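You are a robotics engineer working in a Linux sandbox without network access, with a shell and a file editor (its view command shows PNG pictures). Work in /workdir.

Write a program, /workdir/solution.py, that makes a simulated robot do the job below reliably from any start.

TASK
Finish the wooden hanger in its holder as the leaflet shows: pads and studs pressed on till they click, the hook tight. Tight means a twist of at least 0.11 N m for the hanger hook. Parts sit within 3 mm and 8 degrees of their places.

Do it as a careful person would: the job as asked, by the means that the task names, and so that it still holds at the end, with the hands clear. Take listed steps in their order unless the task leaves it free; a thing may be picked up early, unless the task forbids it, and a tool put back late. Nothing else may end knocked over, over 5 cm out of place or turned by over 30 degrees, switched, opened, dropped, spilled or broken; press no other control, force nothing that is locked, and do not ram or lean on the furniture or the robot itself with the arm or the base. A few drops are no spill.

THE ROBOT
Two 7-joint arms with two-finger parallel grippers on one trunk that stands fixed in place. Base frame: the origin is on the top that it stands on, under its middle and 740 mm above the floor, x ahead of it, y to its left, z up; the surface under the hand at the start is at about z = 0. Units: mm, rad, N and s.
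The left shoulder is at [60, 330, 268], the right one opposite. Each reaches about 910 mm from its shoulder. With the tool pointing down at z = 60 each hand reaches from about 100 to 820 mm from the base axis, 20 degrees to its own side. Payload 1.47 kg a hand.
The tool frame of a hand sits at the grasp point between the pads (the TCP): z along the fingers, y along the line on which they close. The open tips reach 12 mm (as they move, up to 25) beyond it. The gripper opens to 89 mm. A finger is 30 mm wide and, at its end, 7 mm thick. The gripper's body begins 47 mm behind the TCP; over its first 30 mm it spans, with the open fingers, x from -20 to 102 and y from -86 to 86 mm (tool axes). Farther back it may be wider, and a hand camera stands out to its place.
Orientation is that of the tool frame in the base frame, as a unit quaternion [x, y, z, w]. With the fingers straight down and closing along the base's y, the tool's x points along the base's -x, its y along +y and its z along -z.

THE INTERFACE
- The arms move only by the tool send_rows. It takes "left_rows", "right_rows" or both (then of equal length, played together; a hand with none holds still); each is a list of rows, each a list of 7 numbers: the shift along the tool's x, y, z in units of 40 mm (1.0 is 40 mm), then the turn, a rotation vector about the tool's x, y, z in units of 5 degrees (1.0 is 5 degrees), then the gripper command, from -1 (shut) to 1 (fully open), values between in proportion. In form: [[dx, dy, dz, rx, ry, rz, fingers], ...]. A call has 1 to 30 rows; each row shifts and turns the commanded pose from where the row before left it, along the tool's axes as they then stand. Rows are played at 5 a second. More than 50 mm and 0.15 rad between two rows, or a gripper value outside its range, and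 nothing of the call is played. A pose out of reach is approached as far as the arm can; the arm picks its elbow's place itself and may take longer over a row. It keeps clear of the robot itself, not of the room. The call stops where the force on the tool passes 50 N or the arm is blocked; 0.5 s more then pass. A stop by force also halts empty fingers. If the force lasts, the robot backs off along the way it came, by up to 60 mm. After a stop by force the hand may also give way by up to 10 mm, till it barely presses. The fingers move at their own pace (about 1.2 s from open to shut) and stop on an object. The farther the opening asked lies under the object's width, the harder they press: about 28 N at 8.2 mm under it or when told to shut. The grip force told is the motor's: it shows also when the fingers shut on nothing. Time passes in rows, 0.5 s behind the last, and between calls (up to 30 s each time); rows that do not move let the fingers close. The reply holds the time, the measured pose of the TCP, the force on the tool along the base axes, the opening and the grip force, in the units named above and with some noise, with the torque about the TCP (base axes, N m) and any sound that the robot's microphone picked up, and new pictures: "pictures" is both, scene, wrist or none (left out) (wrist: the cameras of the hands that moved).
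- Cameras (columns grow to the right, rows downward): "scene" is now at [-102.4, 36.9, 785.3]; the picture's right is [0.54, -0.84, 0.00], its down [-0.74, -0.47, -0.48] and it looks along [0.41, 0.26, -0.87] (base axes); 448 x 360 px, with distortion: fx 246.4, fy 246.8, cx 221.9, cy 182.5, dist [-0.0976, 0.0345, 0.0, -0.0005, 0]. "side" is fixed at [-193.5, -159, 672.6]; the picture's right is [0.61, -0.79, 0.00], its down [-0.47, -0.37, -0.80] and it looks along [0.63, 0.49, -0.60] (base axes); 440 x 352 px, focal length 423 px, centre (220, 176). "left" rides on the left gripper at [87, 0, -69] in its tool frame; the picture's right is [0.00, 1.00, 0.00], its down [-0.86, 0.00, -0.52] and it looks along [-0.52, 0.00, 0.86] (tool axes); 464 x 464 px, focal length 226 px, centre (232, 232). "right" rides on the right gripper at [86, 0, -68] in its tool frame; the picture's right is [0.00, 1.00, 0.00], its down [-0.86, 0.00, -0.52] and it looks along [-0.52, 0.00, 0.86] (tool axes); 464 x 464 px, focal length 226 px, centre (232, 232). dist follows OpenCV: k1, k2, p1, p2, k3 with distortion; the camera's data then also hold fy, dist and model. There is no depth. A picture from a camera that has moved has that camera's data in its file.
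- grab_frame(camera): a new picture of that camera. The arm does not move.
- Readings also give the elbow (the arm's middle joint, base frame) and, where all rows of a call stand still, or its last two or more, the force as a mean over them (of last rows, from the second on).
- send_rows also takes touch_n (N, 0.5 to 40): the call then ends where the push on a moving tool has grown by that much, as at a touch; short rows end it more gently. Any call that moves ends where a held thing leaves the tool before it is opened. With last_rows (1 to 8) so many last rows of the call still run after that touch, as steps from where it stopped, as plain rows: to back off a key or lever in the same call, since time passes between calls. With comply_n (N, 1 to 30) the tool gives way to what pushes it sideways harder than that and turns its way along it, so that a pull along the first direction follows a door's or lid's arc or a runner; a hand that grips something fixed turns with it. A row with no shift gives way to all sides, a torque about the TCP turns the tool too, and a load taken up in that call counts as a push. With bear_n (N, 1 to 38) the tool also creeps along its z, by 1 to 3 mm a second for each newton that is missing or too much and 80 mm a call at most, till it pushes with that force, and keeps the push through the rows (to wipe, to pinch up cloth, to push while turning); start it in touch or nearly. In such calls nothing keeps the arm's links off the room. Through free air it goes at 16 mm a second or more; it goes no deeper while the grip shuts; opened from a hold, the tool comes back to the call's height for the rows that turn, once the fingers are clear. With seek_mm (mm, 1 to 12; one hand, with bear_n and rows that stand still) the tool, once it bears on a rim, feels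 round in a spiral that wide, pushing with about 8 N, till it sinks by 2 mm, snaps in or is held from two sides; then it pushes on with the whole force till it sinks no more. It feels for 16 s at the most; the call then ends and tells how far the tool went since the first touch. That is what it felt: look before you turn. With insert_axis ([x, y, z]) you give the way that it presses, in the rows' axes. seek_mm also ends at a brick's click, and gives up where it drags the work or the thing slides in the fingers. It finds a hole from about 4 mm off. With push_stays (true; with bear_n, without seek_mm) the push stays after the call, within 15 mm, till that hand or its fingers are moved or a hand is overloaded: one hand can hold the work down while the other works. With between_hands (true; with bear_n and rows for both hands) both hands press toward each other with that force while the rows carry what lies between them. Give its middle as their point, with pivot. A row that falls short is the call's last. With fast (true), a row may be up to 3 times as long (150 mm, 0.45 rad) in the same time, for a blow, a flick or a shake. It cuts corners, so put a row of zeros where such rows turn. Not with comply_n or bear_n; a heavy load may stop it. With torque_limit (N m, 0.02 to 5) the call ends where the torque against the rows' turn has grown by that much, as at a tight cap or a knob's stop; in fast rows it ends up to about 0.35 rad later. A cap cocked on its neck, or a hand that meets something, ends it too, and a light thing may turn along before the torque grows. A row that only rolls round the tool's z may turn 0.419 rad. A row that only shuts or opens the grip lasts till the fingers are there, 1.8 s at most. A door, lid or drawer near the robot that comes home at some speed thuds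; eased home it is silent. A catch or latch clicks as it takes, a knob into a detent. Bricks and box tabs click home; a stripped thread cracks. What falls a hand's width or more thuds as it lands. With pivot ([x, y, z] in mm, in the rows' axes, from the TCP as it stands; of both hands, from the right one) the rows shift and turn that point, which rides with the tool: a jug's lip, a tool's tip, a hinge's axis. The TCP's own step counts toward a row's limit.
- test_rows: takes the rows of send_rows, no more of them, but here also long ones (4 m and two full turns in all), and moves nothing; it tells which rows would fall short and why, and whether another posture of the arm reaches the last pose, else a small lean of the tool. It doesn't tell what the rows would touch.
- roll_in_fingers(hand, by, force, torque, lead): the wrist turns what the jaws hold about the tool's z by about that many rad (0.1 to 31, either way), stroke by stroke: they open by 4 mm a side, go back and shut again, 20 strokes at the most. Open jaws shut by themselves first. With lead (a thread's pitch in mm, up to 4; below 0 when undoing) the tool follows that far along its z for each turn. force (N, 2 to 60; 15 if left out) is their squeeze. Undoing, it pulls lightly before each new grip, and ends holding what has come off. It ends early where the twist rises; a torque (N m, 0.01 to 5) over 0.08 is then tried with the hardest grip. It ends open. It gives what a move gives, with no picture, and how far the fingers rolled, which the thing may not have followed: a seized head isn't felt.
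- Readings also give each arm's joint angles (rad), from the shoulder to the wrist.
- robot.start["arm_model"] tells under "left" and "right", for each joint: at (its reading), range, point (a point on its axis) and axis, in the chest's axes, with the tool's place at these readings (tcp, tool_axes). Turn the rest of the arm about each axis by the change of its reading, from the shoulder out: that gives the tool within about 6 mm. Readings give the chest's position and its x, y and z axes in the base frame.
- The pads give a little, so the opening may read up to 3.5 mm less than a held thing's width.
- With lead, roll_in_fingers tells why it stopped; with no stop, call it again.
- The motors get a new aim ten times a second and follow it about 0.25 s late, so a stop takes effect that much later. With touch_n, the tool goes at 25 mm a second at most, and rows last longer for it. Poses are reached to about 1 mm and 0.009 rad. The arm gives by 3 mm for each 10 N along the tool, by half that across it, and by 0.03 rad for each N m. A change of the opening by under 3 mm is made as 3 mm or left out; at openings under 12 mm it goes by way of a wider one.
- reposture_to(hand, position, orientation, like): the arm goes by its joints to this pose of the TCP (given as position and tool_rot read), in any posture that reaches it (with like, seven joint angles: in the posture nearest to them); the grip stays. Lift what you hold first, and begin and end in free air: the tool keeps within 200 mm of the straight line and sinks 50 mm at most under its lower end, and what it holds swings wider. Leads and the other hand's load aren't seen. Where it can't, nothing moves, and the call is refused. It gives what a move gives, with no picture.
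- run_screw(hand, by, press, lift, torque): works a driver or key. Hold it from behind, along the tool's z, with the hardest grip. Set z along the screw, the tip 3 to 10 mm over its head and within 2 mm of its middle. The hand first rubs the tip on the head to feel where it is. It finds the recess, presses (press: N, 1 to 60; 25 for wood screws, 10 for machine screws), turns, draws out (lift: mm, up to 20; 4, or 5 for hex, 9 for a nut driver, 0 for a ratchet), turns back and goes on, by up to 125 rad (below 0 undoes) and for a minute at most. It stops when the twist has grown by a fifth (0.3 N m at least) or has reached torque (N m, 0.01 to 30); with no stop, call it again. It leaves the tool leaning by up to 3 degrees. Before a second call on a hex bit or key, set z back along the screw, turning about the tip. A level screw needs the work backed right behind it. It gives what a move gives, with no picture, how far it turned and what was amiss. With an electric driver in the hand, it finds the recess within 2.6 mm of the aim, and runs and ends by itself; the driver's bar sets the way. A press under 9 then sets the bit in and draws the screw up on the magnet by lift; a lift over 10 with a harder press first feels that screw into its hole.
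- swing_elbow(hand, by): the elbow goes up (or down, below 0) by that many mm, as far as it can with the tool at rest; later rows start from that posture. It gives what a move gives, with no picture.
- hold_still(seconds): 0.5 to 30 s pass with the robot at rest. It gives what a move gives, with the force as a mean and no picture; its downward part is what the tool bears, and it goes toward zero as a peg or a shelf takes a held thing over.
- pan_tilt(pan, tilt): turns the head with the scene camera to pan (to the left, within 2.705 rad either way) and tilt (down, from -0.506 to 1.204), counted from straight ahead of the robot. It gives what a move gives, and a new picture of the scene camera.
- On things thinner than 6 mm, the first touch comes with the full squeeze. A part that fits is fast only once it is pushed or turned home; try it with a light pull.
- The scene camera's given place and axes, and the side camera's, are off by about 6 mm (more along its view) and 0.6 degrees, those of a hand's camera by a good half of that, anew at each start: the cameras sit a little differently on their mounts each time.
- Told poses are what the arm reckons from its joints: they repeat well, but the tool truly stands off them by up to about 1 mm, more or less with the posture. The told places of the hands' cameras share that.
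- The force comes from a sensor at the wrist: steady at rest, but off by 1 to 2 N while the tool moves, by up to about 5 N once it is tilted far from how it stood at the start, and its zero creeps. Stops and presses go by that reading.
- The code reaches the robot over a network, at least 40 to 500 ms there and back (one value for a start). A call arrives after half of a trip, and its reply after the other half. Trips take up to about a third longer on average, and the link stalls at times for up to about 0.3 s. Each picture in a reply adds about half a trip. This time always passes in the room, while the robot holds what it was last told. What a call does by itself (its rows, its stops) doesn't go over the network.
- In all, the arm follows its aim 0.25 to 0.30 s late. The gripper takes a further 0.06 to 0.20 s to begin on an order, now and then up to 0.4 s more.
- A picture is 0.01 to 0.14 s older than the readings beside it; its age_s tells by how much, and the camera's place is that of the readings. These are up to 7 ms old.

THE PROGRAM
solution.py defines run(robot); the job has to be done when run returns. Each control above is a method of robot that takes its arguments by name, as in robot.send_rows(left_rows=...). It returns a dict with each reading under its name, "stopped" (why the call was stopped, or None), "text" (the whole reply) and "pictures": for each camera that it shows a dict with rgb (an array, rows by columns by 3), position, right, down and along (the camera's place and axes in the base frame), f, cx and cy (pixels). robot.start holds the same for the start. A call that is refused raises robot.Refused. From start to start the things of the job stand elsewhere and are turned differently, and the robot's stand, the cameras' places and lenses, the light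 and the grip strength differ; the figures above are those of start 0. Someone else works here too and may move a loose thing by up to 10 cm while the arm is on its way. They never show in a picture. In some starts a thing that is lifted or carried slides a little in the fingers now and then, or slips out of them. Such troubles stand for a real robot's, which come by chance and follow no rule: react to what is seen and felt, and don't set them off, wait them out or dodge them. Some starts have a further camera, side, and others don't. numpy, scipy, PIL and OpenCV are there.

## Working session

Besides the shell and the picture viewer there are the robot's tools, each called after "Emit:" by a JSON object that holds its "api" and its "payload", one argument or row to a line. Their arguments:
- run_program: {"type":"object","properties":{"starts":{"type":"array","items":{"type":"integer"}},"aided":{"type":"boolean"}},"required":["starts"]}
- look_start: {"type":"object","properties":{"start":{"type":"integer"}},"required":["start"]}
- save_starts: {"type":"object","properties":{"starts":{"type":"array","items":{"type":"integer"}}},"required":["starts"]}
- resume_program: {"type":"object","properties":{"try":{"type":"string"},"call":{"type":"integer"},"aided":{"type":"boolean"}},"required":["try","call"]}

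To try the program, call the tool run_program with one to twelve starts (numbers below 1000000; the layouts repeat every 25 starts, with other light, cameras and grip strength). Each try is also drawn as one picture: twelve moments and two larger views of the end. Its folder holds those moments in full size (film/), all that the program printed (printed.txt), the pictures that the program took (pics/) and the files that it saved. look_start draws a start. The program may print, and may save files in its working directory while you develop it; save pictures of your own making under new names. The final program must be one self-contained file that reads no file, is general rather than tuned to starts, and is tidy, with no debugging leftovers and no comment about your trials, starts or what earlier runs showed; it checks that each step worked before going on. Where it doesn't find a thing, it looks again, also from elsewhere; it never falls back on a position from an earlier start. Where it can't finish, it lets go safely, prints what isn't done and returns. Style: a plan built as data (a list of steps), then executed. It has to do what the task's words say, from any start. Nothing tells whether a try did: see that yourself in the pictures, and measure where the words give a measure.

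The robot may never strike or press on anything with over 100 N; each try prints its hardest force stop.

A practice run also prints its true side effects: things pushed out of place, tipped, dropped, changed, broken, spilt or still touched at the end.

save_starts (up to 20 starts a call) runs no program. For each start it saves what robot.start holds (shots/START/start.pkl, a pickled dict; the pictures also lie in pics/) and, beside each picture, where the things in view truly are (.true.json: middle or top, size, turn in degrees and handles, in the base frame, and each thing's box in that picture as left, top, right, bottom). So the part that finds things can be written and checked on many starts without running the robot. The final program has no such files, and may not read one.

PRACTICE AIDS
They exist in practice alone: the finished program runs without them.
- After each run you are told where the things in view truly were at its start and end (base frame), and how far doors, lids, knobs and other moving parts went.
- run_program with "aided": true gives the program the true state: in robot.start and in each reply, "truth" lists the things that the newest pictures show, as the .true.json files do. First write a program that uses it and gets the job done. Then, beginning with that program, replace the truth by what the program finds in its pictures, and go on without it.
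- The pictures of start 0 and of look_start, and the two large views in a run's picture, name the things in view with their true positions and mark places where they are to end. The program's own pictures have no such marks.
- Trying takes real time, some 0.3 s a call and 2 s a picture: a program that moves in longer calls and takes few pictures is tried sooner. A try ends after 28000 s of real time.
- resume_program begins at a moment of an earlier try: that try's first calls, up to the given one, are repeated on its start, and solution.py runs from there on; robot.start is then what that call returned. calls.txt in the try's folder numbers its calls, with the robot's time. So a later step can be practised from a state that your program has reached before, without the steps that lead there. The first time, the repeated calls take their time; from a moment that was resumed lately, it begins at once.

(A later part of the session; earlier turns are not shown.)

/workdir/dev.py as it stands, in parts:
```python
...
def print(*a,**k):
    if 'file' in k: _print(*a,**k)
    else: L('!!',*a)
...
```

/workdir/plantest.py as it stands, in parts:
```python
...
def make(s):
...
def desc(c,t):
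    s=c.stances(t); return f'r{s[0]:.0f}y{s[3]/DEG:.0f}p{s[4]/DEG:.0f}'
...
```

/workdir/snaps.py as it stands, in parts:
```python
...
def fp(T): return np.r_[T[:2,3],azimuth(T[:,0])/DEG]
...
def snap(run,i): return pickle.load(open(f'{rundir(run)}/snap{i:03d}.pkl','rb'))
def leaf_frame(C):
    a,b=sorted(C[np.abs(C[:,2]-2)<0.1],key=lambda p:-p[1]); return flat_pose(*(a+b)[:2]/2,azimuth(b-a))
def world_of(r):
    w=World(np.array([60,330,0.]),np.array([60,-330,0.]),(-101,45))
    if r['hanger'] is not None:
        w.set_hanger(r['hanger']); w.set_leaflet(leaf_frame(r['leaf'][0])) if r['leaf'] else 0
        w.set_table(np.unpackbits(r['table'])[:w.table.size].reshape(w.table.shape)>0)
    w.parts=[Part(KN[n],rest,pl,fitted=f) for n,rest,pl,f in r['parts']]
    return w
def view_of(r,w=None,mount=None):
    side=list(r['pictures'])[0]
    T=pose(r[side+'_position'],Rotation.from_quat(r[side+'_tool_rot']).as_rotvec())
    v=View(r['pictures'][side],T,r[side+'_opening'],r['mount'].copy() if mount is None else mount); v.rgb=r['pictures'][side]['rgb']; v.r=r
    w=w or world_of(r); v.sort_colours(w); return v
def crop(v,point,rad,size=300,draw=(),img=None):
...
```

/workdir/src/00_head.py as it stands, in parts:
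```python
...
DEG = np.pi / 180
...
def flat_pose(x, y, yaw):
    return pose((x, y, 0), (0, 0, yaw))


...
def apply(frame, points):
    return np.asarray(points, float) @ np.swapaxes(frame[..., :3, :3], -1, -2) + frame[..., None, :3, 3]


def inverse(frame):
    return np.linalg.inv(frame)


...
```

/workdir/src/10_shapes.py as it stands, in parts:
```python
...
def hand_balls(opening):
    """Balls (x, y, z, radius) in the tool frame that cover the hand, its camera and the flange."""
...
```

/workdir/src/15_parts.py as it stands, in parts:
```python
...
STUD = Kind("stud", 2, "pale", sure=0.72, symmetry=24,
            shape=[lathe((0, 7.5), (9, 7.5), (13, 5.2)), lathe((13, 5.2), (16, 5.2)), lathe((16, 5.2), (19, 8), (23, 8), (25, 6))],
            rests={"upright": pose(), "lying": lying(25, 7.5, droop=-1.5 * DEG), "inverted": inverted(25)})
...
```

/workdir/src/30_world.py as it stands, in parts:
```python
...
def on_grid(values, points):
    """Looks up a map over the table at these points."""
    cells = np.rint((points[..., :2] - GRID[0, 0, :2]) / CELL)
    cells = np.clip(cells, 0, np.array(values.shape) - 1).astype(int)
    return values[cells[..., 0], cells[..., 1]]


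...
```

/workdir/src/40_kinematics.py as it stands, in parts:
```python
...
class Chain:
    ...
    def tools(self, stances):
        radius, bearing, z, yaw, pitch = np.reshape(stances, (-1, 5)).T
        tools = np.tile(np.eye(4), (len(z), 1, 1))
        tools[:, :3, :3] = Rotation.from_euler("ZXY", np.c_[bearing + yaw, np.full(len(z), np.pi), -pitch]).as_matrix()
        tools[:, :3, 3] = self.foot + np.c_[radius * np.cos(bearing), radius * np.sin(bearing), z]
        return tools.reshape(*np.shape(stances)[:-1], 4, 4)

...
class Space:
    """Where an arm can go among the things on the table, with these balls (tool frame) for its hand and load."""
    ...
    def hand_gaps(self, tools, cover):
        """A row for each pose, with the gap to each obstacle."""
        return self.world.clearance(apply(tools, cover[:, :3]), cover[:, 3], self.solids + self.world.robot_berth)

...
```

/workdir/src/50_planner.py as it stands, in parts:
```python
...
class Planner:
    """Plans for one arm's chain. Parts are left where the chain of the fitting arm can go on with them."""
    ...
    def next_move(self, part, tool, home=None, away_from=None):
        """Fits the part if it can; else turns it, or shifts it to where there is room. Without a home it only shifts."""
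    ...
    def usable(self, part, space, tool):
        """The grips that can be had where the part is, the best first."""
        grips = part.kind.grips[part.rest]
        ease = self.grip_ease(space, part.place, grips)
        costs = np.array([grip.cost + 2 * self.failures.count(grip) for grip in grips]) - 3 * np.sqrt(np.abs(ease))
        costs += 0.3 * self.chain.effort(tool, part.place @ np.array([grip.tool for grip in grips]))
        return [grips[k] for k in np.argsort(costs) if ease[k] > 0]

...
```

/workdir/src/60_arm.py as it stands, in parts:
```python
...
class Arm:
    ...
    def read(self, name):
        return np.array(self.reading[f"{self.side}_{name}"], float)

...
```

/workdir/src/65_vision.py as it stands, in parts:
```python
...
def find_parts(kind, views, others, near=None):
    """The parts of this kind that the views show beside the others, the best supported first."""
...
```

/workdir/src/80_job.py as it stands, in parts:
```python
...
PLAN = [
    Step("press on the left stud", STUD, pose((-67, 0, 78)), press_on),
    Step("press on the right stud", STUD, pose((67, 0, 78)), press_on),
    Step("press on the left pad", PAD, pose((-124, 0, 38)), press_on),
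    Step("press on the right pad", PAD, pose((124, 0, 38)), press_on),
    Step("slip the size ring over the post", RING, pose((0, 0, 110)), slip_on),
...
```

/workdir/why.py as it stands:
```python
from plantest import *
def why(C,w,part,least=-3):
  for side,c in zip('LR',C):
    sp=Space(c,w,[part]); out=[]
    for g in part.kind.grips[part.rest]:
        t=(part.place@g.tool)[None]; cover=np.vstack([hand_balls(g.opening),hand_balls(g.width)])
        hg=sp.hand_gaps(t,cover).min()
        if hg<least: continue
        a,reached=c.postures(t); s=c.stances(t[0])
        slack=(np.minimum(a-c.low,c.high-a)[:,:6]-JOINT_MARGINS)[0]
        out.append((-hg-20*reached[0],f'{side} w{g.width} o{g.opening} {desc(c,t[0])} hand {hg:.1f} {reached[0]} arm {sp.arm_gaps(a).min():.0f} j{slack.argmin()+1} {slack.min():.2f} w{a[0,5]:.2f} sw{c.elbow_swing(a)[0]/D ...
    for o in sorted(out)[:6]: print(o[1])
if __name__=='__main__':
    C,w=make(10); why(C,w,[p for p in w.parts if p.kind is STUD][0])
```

```bash
cd /workdir && wc -l runs/032_start45/log.txt && grep -v "^ *[0-9.]* *\(send_rows\|test_rows\)" runs/032_start45/log.txt | cut -c1-220 | head -120
```

```text
207 runs/032_start45/log.txt
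parts [0, 1, 2, 3, 4, 5, 6, 7, 8, 9, 10] pad upright [136. 394. 119.] 0.94; pad upright [232. 457. 131.] 0.94; size ring upright [459. 560.   2.] 0.86; stud lying [397. 109. 110.] 0.92; stud lying [158. 206.  61.] 0.92; 
hanger [365.5 368.6 -93.1] [([366.0, 368.0, 75.0], -93.0)] mount [ 0.3 -2.2 -2.6] [-0.16, 0.11, 0.17]
 see [11, 12] True stud lying [158.3 205.2  61.2] 0.85  ([159.0, 205.0, 8.0], 60.0, 89)
t=141.0 left TURN stud r167b-58z27y119p-60 w 16 38 -> r267b-45z32y105p29 [240. 125.  60.]
  short left r167b-58z27y119p-60 of 21 21: the arm would meet the robot's body; short by 9.0 mm and 0.0 rad; no clear posture rea goal r167b-58z27y119p-60
  short left r167b-58z27y119p-60 of 16 16: the arm would meet the robot's body; short by 8.0 mm and 0.0 rad; no clear posture rea goal r167b-58z27y119p-60
  short left r167b-58z27y119p-60 of 16 16: the arm would meet the robot's body; short by 8.0 mm and 0.0 rad; no clear posture rea goal r167b-58z27y119p-60
  short left r167b-58z27y119p-60 of 24 24: the arm would meet the robot's body; short by 9.0 mm and 0.0 rad; no clear posture rea goal r167b-58z27y119p-60
  short left r167b-58z27y119p-60 of 17 17: the arm would meet the robot's body; short by 8.0 mm and 0.0 rad; no clear posture rea goal r167b-58z27y119p-60
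  short left r167b-58z27y119p-60 of 17 17: the arm would meet the robot's body; short by 8.0 mm and 0.0 rad; no clear posture rea goal r167b-58z27y119p-60
  short left r167b-58z27y119p-60 of 26 26: the arm would meet the robot's body; short by 7.0 mm and 0.0 rad; no clear posture rea goal r167b-58z27y119p-60
  short left r167b-58z27y119p-60 of 18 18: the arm would meet the robot's body; short by 8.0 mm and 0.0 rad; no clear posture rea goal r167b-58z27y119p-60
  reposture left True r300b-58z400y119p-0
  short left r167b-58z27y119p-60 of 17 17: the arm would meet the robot's body; short by 5.0 mm and 0.0 rad; no clear posture rea goal r167b-58z27y119p-60
  short left r167b-58z27y119p-60 of 18 18: the arm would meet the robot's body; short by 8.0 mm and 0.0 rad; no clear posture rea goal r167b-58z27y119p-60
  short left r167b-58z27y119p-60 of 26 26: the arm would meet the robot's body; short by 6.0 mm and 0.0 rad; no clear posture rea goal r167b-58z27y119p-60
  short left r167b-58z27y119p-60 of 27 27: the arm would meet the robot's body; short by 6.0 mm and 0.0 rad; no clear posture rea goal r167b-58z27y119p-60
  short left r167b-58z27y119p-60 of 21 21: the arm would meet the robot's body; short by 4.0 mm and 0.0 rad; no clear posture rea goal r167b-58z27y119p-60
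  short left r167b-58z27y119p-60 of 18 18: the arm would meet the robot's body; short by 7.0 mm and 0.0 rad; no clear posture rea goal r167b-58z27y119p-60
  short left r167b-58z27y119p-60 of 20 20: the arm would meet the robot's body; short by 8.0 mm and 0.0 rad; no clear posture rea goal r167b-58z27y119p-60
  short left r167b-58z27y119p-60 of 27 27: the arm would meet the robot's body; short by 7.0 mm and 0.0 rad; no clear posture rea goal r167b-58z27y119p-60
!! press on the left stud: no clear way for the arm
 see [11, 12] True stud lying [158.3 205.2  61.2] 0.85  ([159.0, 205.0, 8.0], 60.0, 89)
t=156.0 left SHIFT stud r161b-53z30y114p-38 w 16 34 -> r253b-56z30y116p-38 [205. 125.  60.]
 see [11, 12, 13] True stud lying [158.4 205.3  60.6] 0.88  ([159.0, 205.0, 8.0], 60.0, 89)
!! press on the left stud: the part slipped out of the fingers
  slip at [202.8 121.4  45.1] r253b-56z45y116p-38
 see [14] False blind ([259.0, 193.0, 8.0], -42.0, 87)
 see [15] False blind ([259.0, 193.0, 8.0], -42.0, 87)
 see [15] True stud lying [257.8 193.   39.6] 0.85  ([259.0, 193.0, 8.0], -42.0, 87)
 see [16, 17] True stud lying [257.8 193.7  38.1] 0.82  ([259.0, 193.0, 8.0], -42.0, 87)
t=208.0 left SHIFT stud r240b-35z26y73p-0 w 16 34 -> r323b-39z26y69p-0 [310. 125.  30.]
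 see [16, 17, 18] True stud lying [257.9 193.5  38.5] 0.84  ([259.0, 193.0, 8.0], -42.0, 87)
 see [19, 20] True stud lying [309.4 126.3  28.3] 0.87  ([310.0, 126.0, 8.0], -53.0, 87)
t=253.2 left TURN stud r315b-42z27y71p-60 w 16 30 -> r303b-40z32y70p29 [275. 125.  30.]
 see [19, 20, 21] True stud lying [309.8 126.2  28.6] 0.89  ([310.0, 126.0, 8.0], -53.0, 87)
 see [22, 23] True stud upright [275.8 125.5  -1.3] 0.8  ([276.0, 125.0, 13.0], 11.0, 0)
t=301.9 left FIT stud r297b-43z30y12p-0 w 16 36 -> r327b19z108y68p-0 [369.2 435.5 116.9]
 see [22, 23, 24] True stud upright [276.1 125.6  -4.3] 0.85  ([276.0, 125.0, 13.0], 11.0, 0)
!! press on the left stud: the part slipped out of the fingers
  slip at [303.5 240.  112.6] r260b-20z113y33p0
 see [25] False blind ([293.0, 308.0, 8.0], 10.0, 87)
 see [26] False blind ([293.0, 308.0, 8.0], 10.0, 87)
 see [26] False stud upright [289.8 182.8   0. ] 0.85  ([293.0, 308.0, 8.0], 10.0, 87)
 see [27] False stud upright [289.8 182.8   0. ] 0.85  ([293.0, 308.0, 8.0], 10.0, 87)
!! press on the left stud: the stud is not where it was
 see [28, 29] True stud lying [398.2 110.3 109.8] 0.91  ([397.0, 109.0, 8.0], 109.0, 89)
t=349.6 left TURN stud r419b-35z27y144p-60 w 16 30 -> r418b-32z32y122p29 [415.  90.  90.]
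 see [28, 29, 30] True stud lying [397.9 110.4 109.5] 0.93  ([397.0, 109.0, 8.0], 109.0, 89)
 see [31, 32] True stud upright [414.9  90.7  -1.6] 0.92  ([415.0, 90.0, 13.0], 90.0, 0)
t=405.5 left FIT stud r428b-34z30y122p-0 w 16 36 -> r327b19z108y68p-0 [369.2 435.5  -3.1]
 see [31, 32, 33] True stud upright [414.9  90.7   5.7] 0.93  ([415.0, 90.0, 13.0], 90.0, 0)
!! press on the left stud: the part slipped out of the fingers
  slip at [371.9 431.8 161.3] r328b18z161y69p0
 see [34] False blind ([293.0, 308.0, 8.0], 10.0, 87)
 see [35] False blind ([293.0, 308.0, 8.0], 10.0, 87)
 see [35] False stud upright [393.4 261.3   0. ] 0.93  ([293.0, 308.0, 8.0], 10.0, 87)
 see [36] True stud lying [292.9 310.4  94.9] 0.8  ([293.0, 308.0, 8.0], 10.0, 87)
 see [37, 38] True stud lying [293.2 309.   92.7] 0.88  ([293.0, 308.0, 8.0], 10.0, 87)
t=458.4 left SHIFT stud r232b-8z26y-100p-0 w 23 41 -> r329b-32z26y-108p0 [345. 160.  60.]
 see [37, 38, 39] True stud lying [293.3 308.6  92.6] 0.91  ([293.0, 308.0, 8.0], 10.0, 87)
 see [40, 41] True stud lying [347.4 162.6  36.6] 0.87  ([347.0, 162.0, 8.0], -47.0, 87)
t=507.1 left TURN stud r326b-33z27y70p-60 w 16 30 -> r330b-36z32y66p29 [310. 125.  30.]
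 see [40, 41, 42] True stud lying [347.5 162.9  36.6] 0.89  ([347.0, 162.0, 8.0], -47.0, 87)
 see [43] False blind ([310.0, 124.0, 13.0], 8.0, 0)
 see [44, 45] True stud upright [310.4 125.3  -1.3] 0.89  ([310.0, 124.0, 13.0], 8.0, 0)
t=570.3 left FIT stud r323b-39z30y-52p-0 w 16 36 -> r327b19z108y68p-0 [369.2 435.5 176.9]
 see [44, 45, 46] True stud upright [310.5 124.9   0.1] 0.92  ([310.0, 124.0, 13.0], 8.0, 0)
  held 47 [368.6 436.3 163. ] 14.7 ([367.0, 438.0, 137.0], -174.0, 14)
    touc2.5 [-0.8 -0.  18.4] F [-0.4 -0.3  1.1] o 14.7  
!! press on the left stud: the stud stopped 18.4 mm above home
    touc2.5 [0.1 0.  9.4] F [ 0.  -0.2  0.8] o 14.7  
 see [48, 49] True stud upright [315.3 122.7   3.5] 0.92  ([315.0, 123.0, 13.0], 8.0, 0)
t=635.9 left FIT stud r329b-39z30y-122p-0 w 16 36 -> r327b19z108y68p-0 [ 369.2  435.5 -108.1]
 see [48, 49, 50] True stud upright [315.2 122.8   3.4] 0.93  ([315.0, 123.0, 13.0], 8.0, 0)
  held 51 [369.8 435.6 162.1] 15.6 ([370.0, 434.0, 145.0], -103.0, 0)
    touc2.5 [-0.4  0.6  1. ] F [-0.1 -0.4  1.1] o 15.6  
    top 1.9
    touc27.6 [368.4 434.8 127.7] F [-1.8  2.2 24.3] o 0.0 snap 
parts [52, 53, 54, 55, 56, 57, 58] pad upright [231. 457. 131.] 0.94; pad upright [137. 395. 120.] 0.94; size ring upright [459. 560.   1.] 0.84; stud lying [481. 420.  11.] 0.83; hook upright [314. 332.  12.] 0.74;
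 see [59] False blind ([481.0, 419.0, 8.0], 108.0, 87)
 see [61] False blind ([481.0, 419.0, 8.0], 108.0, 87)
 see [61] False stud lying [480.7 420.4  11.5] 0.83  ([481.0, 419.0, 8.0], 108.0, 87)
 see [62] True stud lying [480.5 420.6  10.7] 0.78  ([481.0, 419.0, 8.0], 108.0, 87)
 see [64] False blind ([481.0, 419.0, 8.0], 108.0, 87)
 see [65] False blind ([481.0, 419.0, 8.0], 108.0, 87)
 see [65] False stud lying [480.5 420.6  10.7] 0.78  ([481.0, 419.0, 8.0], 108.0, 87)
 see [66] False stud lying [480.5 420.6  10.7] 0.78  ([481.0, 419.0, 8.0], 108.0, 87)
!! press on the right stud: the stud is not where it was
parts [67, 68, 69, 70, 71, 72, 73] pad upright [136. 394. 119.] 0.95; pad upright [232. 457. 131.] 0.93; size ring upright [459. 560.   2.] 0.86; stud lying [481. 420.  11.] 0.79; hook upright [312. 332.  13.] 0.72;
 see [74] False blind ([481.0, 419.0, 8.0], 108.0, 87)
 see [76] False blind ([481.0, 419.0, 8.0], 108.0, 87)
 see [76] False stud lying [480.8 420.5  11.4] 0.79  ([481.0, 419.0, 8.0], 108.0, 87)
 see [77] True stud lying [480.8 420.7   9.2] 0.78  ([481.0, 419.0, 8.0], 108.0, 87)
 see [79] False blind ([481.0, 419.0, 8.0], 108.0, 87)
 see [80] False blind ([481.0, 419.0, 8.0], 108.0, 87)
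 see [80] False stud lying [480.8 420.7   9.2] 0.78  ([481.0, 419.0, 8.0], 108.0, 87)
 see [81] False stud lying [480.8 420.7   9.2] 0.78  ([481.0, 419.0, 8.0], 108.0, 87)
!! press on the right stud: the stud is not where it was
parts [82, 83, 84, 85, 86, 87, 88] pad upright [232. 457. 131.] 0.94; pad upright [136. 394. 119.] 0.94; size ring upright [459. 560.  -1.] 0.85; stud lying [481. 421.  13.] 0.83; hook upright [313. 332.  11.] 0.73;
 see [89] False blind ([481.0, 419.0, 8.0], 108.0, 87)
 see [91] False blind ([481.0, 419.0, 8.0], 108.0, 87)
 see [91] False stud lying [480.6 420.6  12.7] 0.83  ([481.0, 419.0, 8.0], 108.0, 87)
 see [92] True stud lying [480.4 420.7   9.9] 0.79  ([481.0, 419.0, 8.0], 108.0, 87)
 see [94] False blind ([481.0, 419.0, 8.0], 108.0, 87)
 see [95] False blind ([481.0, 419.0, 8.0], 108.0, 87)
 see [95] False stud lying [480.4 420.7   9.9] 0.79  ([481.0, 419.0, 8.0], 108.0, 87)
 see [96] False stud lying [480.4 420.7   9.9] 0.79  ([481.0, 419.0, 8.0], 108.0, 87)
!! press on the right stud: the stud is not where it was
parts [97, 98, 99, 100, 101, 102, 103] pad upright [136. 394. 120.] 0.94; pad upright [231. 457. 131.] 0.93; size ring upright [459. 560.   0.] 0.85; stud lying [481. 420.  11.] 0.79; hook upright [313. 332.  13.] 0.73;
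 see [104] False blind ([481.0, 419.0, 8.0], 108.0, 87)
 see [106] False blind ([481.0, 419.0, 8.0], 108.0, 87)
 see [106] False stud lying [481.  420.5  11.2] 0.79  ([481.0, 419.0, 8.0], 108.0, 87)
 see [107] True stud lying [480.3 421.    9.6] 0.78  ([481.0, 419.0, 8.0], 108.0, 87)
 see [109] False blind ([481.0, 419.0, 8.0], 108.0, 87)
 see [110] False blind ([481.0, 419.0, 8.0], 108.0, 87)
 see [110] False stud lying [480.3 421.    9.6] 0.78  ([481.0, 419.0, 8.0], 108.0, 87)
 see [111] False stud lying [480.3 421.    9.6] 0.78  ([481.0, 419.0, 8.0], 108.0, 87)
!! press on the right stud: the stud is not where it was
parts [112, 113, 114, 115, 116, 117, 118] pad upright [137. 394. 119.] 0.94; pad upright [232. 457. 131.] 0.94; size ring upright [459. 560.   2.] 0.84; stud lying [481. 421.  13.] 0.83; hook upright [313. 332.  13.] 0.7
```

```bash
cd /workdir && cat > t3.py <<'E'
from snaps import *
ims=[];ims2=[];ims3=[]
for i in (59,60,61,62,63,64):
    r=snap('032_start45',i); w=world_of(r); v=view_of(r,w)
    c=np.array([481,419,8.])
    oth=[p for p in w.parts if np.linalg.norm(p.middle-c)>20]
    f=find_parts(STUD,[v],oth,c); print(i,v.eye,[(p.rest,fp(p.place).round(1).tolist(),round(p.support,2)) for p in f[:2]])
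    ims3.append(cv2.resize(v.rgb,(260,260),interpolation=cv2.INTER_AREA))
    ims.append(crop(v,c,45,260)); ims2.append(crop(v,c,45,260,img=v.scores['pale']*v.plain-0.25*~v.plain))
print(leaf_frame(r['leaf'][0]), apply(inverse(leaf_frame(r['leaf'][0])),[c]))
from PIL import Image
Image.fromarray(np.vstack([np.hstack(ims3),np.hstack(ims),np.hstack(ims2)])).save('v/a.png')
E
python3 t3.py; cat plantest.py pert.py mc.py lib.py
```

```text
59 [411.77 541.01 122.22] [('lying', [480.4, 420.2, -156.6], np.float64(0.6))]
60 [525.67 464.29 176.56] [('lying', [480.9, 420.5, 9.9], np.float64(0.81))]
61 [411.12 299.25 121.39] [('lying', [481.5, 418.7, 175.3], np.float64(0.63))]
62 [540.81 317.09 328.56] [('lying', [480.5, 420.6, 10.7], np.float64(0.78))]
63 [511.91 364.89 175.96] [('lying', [480.9, 420.0, 10.1], np.float64(0.83))]
64 [410.43 299.44 121.71] [('lying', [481.1, 418.6, 172.3], np.float64(0.64))]
[[ -0.04   1.     0.   495.  ]
 [ -1.    -0.04  -0.   355.  ]
 [ -0.     0.     1.     0.  ]
 [  0.     0.     0.     1.  ]] [[-63.44 -16.34   8.  ]]
from snaps import *
from layouts import layout
def make(s):
    st=pickle.load(open(f'shots/{s}/start.pkl','rb')); C=[Chain(st['arm_model'][k],pose(st['chest position'])) for k in('left','right')]
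    R=[d for d in sorted(glob.glob('runs/*')) if int(d.split('start')[1])%25==s and os.path.exists(d+'/snap011.pkl') and int(d[5:8])>=16]
    if R: return C,world_of(snap(R[-1][5:],11))
    T=layout(s); H,L=true_frames(T)
    if H is None and L is None: H=flat_pose(420,280,-np.pi/2)
    if H is None: H=L@pose((0,-70,0))
    if L is None: L=H@pose((0,80,0))
    w=World(C[0].foot,C[1].foot,(-101,45)); w.set_hanger(H); w.set_leaflet(L); w.parts=true_parts(T)
    G=apply(inverse(L),GRID.reshape(-1,3)).reshape(GRID.shape)
    edge=max(600,max(p.middle[1] for p in w.parts)+30)
    tab=(GRID[...,0]>-30)&(GRID[...,1]<edge)&(GRID[...,1]>-200)&(G[...,1]<200)&~((G[...,1]>0)&(abs(G[...,0])<210))
    tab&=np.linalg.norm(GRID-apply(H,[(530,0,0)])[0],axis=-1)>120
    w.set_table(tab); return C,w
def desc(c,t):
    s=c.stances(t); return f'r{s[0]:.0f}y{s[3]/DEG:.0f}p{s[4]/DEG:.0f}'
def solve(C,w):
    c=C[0]; pl,hp=Planner(c,c,w),Planner(C[1],c,w); tool=c.tools(np.array([300,0,300,0,0])); ht=C[1].tools(np.array([300,-.35,330,1.9,0])); log=[]
    for step in PLAN:
        kind,home=step.kind,w.hanger@step.home; latest=None
        for it in range(7):
            cand=sorted([p for p in w.parts if p.kind is kind and not p.fitted],key=lambda p:(p is not latest,np.linalg.norm(p.middle-home[:3,3])))
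            for p in cand:
                who=''; m=pl.next_move(p,tool,home) or pl.clearing_move(p,tool)
                if not m: who='R'; m=hp.next_move(p,ht)
                if m: break
            if not m: log.append(f'**NO {kind.name} {fp(cand[0].place).round()}**'); cand[0].fitted=True; cand[0].place=home; break
            g=m.grip; latest=m.part
            if g.purpose==SHIFT:
                e=pl.grip_ease(Space(C[bool(who)],w,[m.part]),m.part.place,[g])[0]
                log.append(f'{who}{m.part.kind.name[-4:]}'+(f'({desc(c,m.pick)}w{g.width}e{e:.1f})' if e<0.45 else '')+f'>{m.target[0,3]:.0f},{m.target[1,3]:.0f}')
            elif g.purpose==TURN: log.append('T')
            m.part.place,m.part.rest,tool=m.target,g.rest_after,m.drop; m.part.stops.append(m.target[:3,3])
            if g.purpose==FIT: m.part.fitted=True; break
    return log
if __name__=='__main__':
    for s in map(int,sys.argv[1:]) if sys.argv[1:] else range(25):
        t=time.time(); print(s,' '.join(solve(*make(s))),round(time.time()-t),flush=True)
from plantest import *
rng=np.random.default_rng(int(sys.argv[1]))
for s in range(25):
    for k in range(2):
        C,w=make(s)
        for p in w.parts: p.place=p.place@flat_pose(*rng.normal(0,(1,1,2.5*DEG)))
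        log=solve(C,w)
        if any('NO' in l for l in log): print(s,[l for l in log if 'NO' in l],flush=True)
print('done')
from plantest import *
import copy
rng=np.random.default_rng(int(sys.argv[1])); n=0; bad=[]; t0=time.time(); N={}
while time.time()-t0<float(sys.argv[2]):
    s=int(rng.integers(25)); C,w=make(s); k=int(rng.integers(6)); c=C[0]
    for step in PLAN[:k]:
        p=[p for p in w.parts if p.kind is step.kind and not p.fitted][0]; p.fitted=True; p.rest='upright'; p.place=w.hanger@step.home
    step=PLAN[k]; p=[p for p in w.parts if p.kind is step.kind and not p.fitted][0]; p0=p.place
    for rep in range(6):
        while 1:
            p.place=flat_pose(*(p0[:3,3]+rng.uniform(20,100)*heading(rng.uniform(0,7)))[:2],rng.uniform(0,7))
            if min(o.distance(p.corners).min() for o in w.obstacles([p])+w.robot_berth)>2 and on_grid(w.table,p.corners).all(): break
        pl,hp=Planner(c,c,w),Planner(C[1],c,w); tool=c.tools(np.array([300,0,300,0,0])); ht=C[1].tools(np.array([300,-.35,330,1.9,0]))
        m=pl.next_move(p,tool,w.hanger@step.home) or pl.clearing_move(p,tool) or hp.next_move(p,ht); N[p.kind.name]=N.get(p.kind.name,0)+1
        if not m:
            print(s,k,p.kind.name,p.rest,fp(p.place).round(),'hanger',fp(inverse(w.hanger)@p.place).round(),'r',round(np.linalg.norm(p.middle-c.foot)),flush=True); bad.append((s,k,p.place))
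print(N); pickle.dump(bad,open(f'/tmp/bad{sys.argv[1]}.pkl','wb'))
import glob,pickle,time,sys,os
os.environ['OMP_NUM_THREADS']='1';os.environ['OPENBLAS_NUM_THREADS']='1'
for _f in sorted(glob.glob('/workdir/src/*.py'))+['/workdir/truthlib.py']: exec(compile(open(_f).read(),_f,'exec'))
np.set_printoptions(suppress=True,linewidth=200,precision=2)
from mont import montage
```

View /workdir/v/a.png

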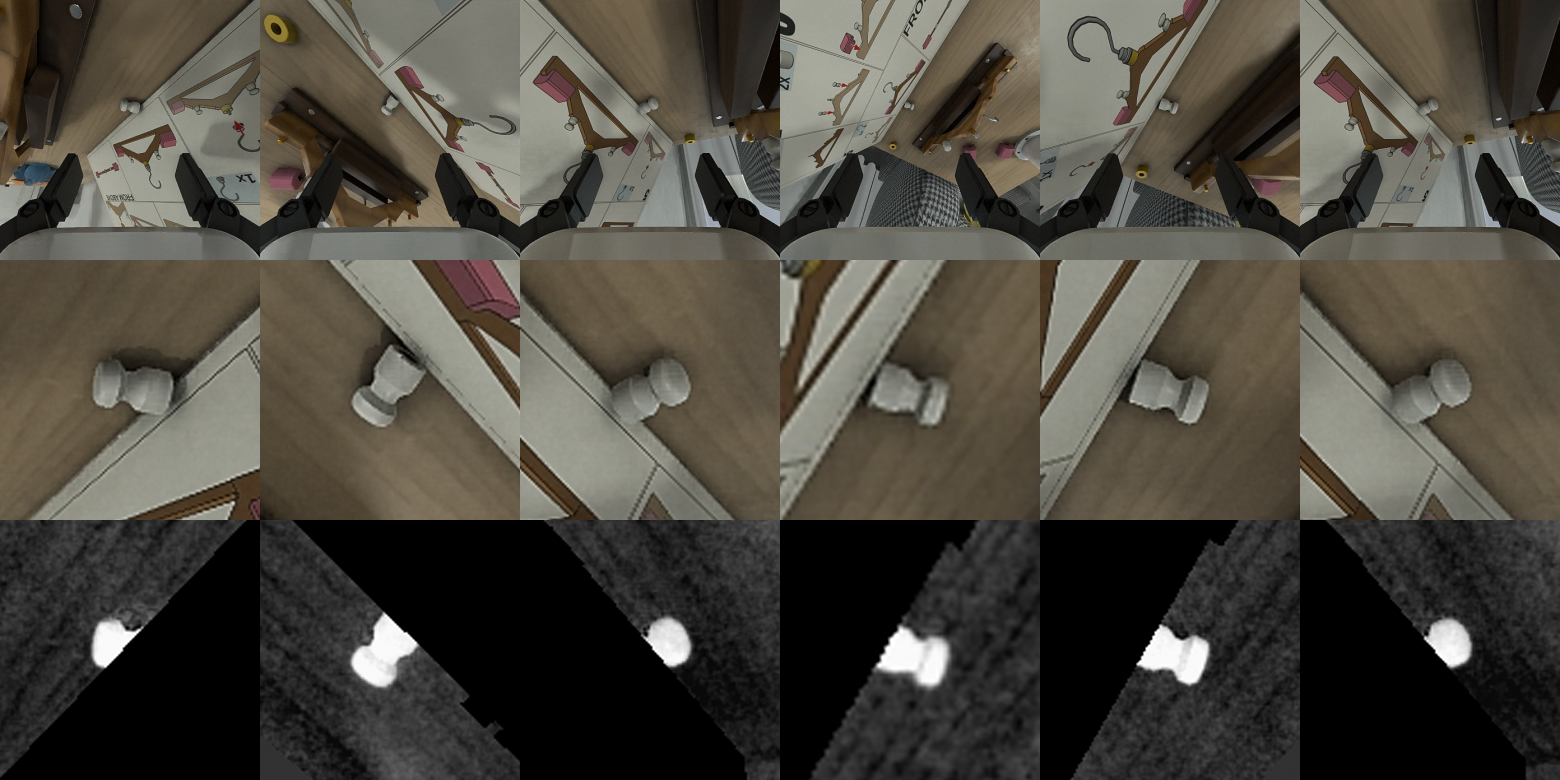

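```bash
cd /workdir && cat > t4.py <<'E'
from why import *
r=snap('032_start45',64); w=world_of(r); C,_=make(20)
p=[p for p in w.parts if p.kind is STUD and not p.fitted][0]
print(fp(p.place),fp(inverse(w.hanger)@p.place))
why(C,w,p,-8)
sp=Space(C[0],w,[p])
for g in p.kind.grips[p.rest]:
    t=(p.place@g.tool)[None]; cover=np.vstack([hand_balls(g.opening),hand_balls(g.width)])
    G=sp.hand_gaps(t,cover)[0]
    if G.min()>-4: print(g.width,g.opening,desc(C[0],t[0]),G.argmin(),len(G),G.min().round(1),on_grid(w.table, apply(t, [(0, 0, 20)])[:, 0]))
print(len(w.hanger_solids))
pl=Planner(C[0],C[0],w); t0=time.time()
print(len(pl.usable(p,sp,C[0].tools(np.array([300,0,300,0,0])))))
m=pl.next_move(p,C[0].tools(np.array([300,0,300,0,0])),w.hanger@PLAN[1].home); print(m and (desc(C[0],m.pick),fp(m.target)),time.time()-t0)
E
python3 t4.py; grep -n "no stud" -B8 runs/032_start45/log.txt | cut -c1-200
```

```text
[480.5  420.61  10.69] [-58.16 111.97 103.82]
L w23 o31 r421y-161p-0 hand -4.4 True arm 10 j4 0.71 w0.48 sw0 [-0.44]
L w23 o41 r421y-161p-0 hand -4.4 True arm 10 j4 0.71 w0.48 sw0 [-0.44]
R w23 o31 r852y150p-0 hand -4.4 False arm 10 j4 0.27 w1.43 sw0 [-0.44]
R w23 o41 r852y150p-0 hand -4.4 False arm 10 j4 0.27 w1.43 sw0 [-0.44]
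16
0
None 0.17818212509155273
115- see [109] False blind ([481.0, 419.0, 8.0], 108.0, 87)
116- see [110] False blind ([481.0, 419.0, 8.0], 108.0, 87)
117- see [110] False stud lying [480.3 421.    9.6] 0.78  ([481.0, 419.0, 8.0], 108.0, 87)
118- see [111] False stud lying [480.3 421.    9.6] 0.78  ([481.0, 419.0, 8.0], 108.0, 87)
119-!! press on the right stud: the stud is not where it was
120-parts [112, 113, 114, 115, 116, 117, 118] pad upright [137. 394. 119.] 0.94; pad upright [232. 457. 131.] 0.94; size ring upright [459. 560.   2.] 0.84; stud lying [481. 421.  13.] 0.83; hook upri
121- see [119] False blind ([481.0, 419.0, 8.0], 108.0, 87)
122- see [120, 121] True stud lying [481.1 420.6  11.1] 0.85  ([481.0, 419.0, 8.0], 108.0, 87)
123:!! press on the right stud: found no stud that the fingers can get at
124- see [121, 122] True stud lying [481.2 420.3   9.9] 0.86  ([481.0, 419.0, 8.0], 108.0, 87)
125:!! press on the right stud: found no stud that the fingers can get at
126- see [122, 123] True stud lying [481.1 420.2  10.1] 0.86  ([481.0, 419.0, 8.0], 108.0, 87)
127:!! press on the right stud: found no stud that the fingers can get at
128- see [123, 124] True stud lying [481.3 420.2  10.3] 0.86  ([481.0, 419.0, 8.0], 108.0, 87)
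129:!! press on the right stud: found no stud that the fingers can get at
```

```bash
cd /workdir && cat > t5.py <<'E'
import glob,re
from snaps import *
n=0
for d in sorted(glob.glob('runs/*')):
    if not os.path.exists(d+'/log.txt') or int(d[5:8])<17: continue
    n+=1
    L=open(d+'/log.txt').read().split('\n'); H=None; last=''
    for i,l in enumerate(L):
        if l.startswith('hanger'):
            v=[float(x) for x in re.findall(r'\[([^\]]*)\]',l)[0].split()]; H=flat_pose(v[0],v[1],v[2]*DEG)
        if l.startswith('t='): last=' '.join(l.split()[1:4])
        if 'slip at' in l:
            at=np.array([float(x) for x in re.findall(r'\[([^\]]*)\]',l)[0].split()])
            nx=[x for x in L[i+1:i+12] if x.startswith(' see')]
            t=re.findall(r'\(\[([^\]]*)\], ([-\d.]+), (\d+)',nx[0]) if nx else []
            land=np.array([float(x) for x in t[0][0].split(',')]) if t else None
            print(d[5:],last,apply(inverse(H),[at])[0].round(),'->',None if land is None else apply(inverse(H),[land])[0].round())
print(n)
E
python3 t5.py
```

```text
028_start6 left TURN hook [ -59. -106.   62.] -> [ -54. -159.    7.]
029_start11 left FIT pad [125.   1. 125.] -> [  55. -109.   15.]
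030_start19 left SHIFT hook [ 55. -90.  81.] -> [  31. -107.    7.]
030_start19 left TURN hook [-111. -116.   80.] -> [-120. -127.    7.]
030_start19 left FIT hook [-53. -47. 203.] -> [-107. -151.    7.]
030_start19 left TURN hook [-102. -148.   83.] -> [-208. -141.    6.]
030_start19 left SHIFT hook [241. -58.  47.] -> [268. -79.   7.]
030_start21 left TURN stud [ 216. -117.   87.] -> [232. -55.   8.]
030_start21 left SHIFT stud [233. -47.  81.] -> [213. -42.   8.]
030_start22 left FIT pad [ -75. -106.  116.] -> [-108. -134.   15.]
030_start22 left FIT pad [128.  -3. 124.] -> [255. -41.  15.]
030_start22 left FIT pad [228. -33. 101.] -> [197. -65.  21.]
031_start25 left FIT size [ -9. -91. 192.] -> [  -8. -178.   10.]
031_start25 left TURN size [  12. -170.   81.] -> [  -0. -225.   10.]
031_start25 left SHIFT size [   3. -176.   45.] -> [   3. -140.   10.]
031_start25 left FIT size [ -11. -102.  193.] -> [-190. -193.    8.]
031_start25 left TURN hook [  55. -149.   43.] -> [  88. -205.    7.]
031_start27 left TURN hook [  32. -105.  217.] -> [-63. -94.   7.]
031_start27 left FIT hook [ -82. -105.  135.] -> [-144. -106.    7.]
031_start28 left FIT hook [ -33. -157.  181.] -> [-101.  -80.    7.]
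031_start35 left TURN stud [209.  14. 240.] -> [220. -84.   8.]
031_start35 left TURN stud [350.  44.  53.] -> [373.  -5.   8.]
031_start35 left FIT pad [133.  26. 190.] -> [-123.   -0.   53.]
031_start36 left FIT stud [   8. -153.  137.] -> [  73. -206.    8.]
031_start36 left FIT pad [ 174. -145.  104.] -> [ 121. -152.   15.]
031_start36 left FIT size [  -4. -103.  192.] -> [ 150. -183.   10.]
032_start35 left SHIFT pad [ -94. -222.   86.] -> [ -59. -202.   15.]
032_start37 left SHIFT stud [230. -19. 104.] -> [ 153. -101.    8.]
032_start37 left FIT stud [133.   8. 134.] -> [240.  -2.   8.]
032_start37 left FIT pad [-143.  -87.   92.] -> None
032_start37 left SHIFT pad [-91. -63. 149.] -> [-99. -81.  15.]
032_start37 left TURN hook [ 208. -151.   83.] -> [ 104. -119.    7.]
032_start39 left TURN stud [ -31. -256.   81.] -> [ -24. -263.    8.]
032_start40 left SHIFT size [-35. -55. 150.] -> [-61. -71.   8.]
032_start43 left FIT size [-74. -87. 139.] -> [ -62. -150.    8.]
032_start44 left TURN hook [278. -70.  81.] -> [ 290. -140.    7.]
032_start45 left SHIFT stud [ 256. -149.   45.] -> [181. -97.   8.]
032_start45 left FIT stud [132. -55. 113.] -> [ 64. -69.   8.]
032_start45 left FIT stud [-63.   3. 161.] -> [ 64. -69.   8.]
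67
```

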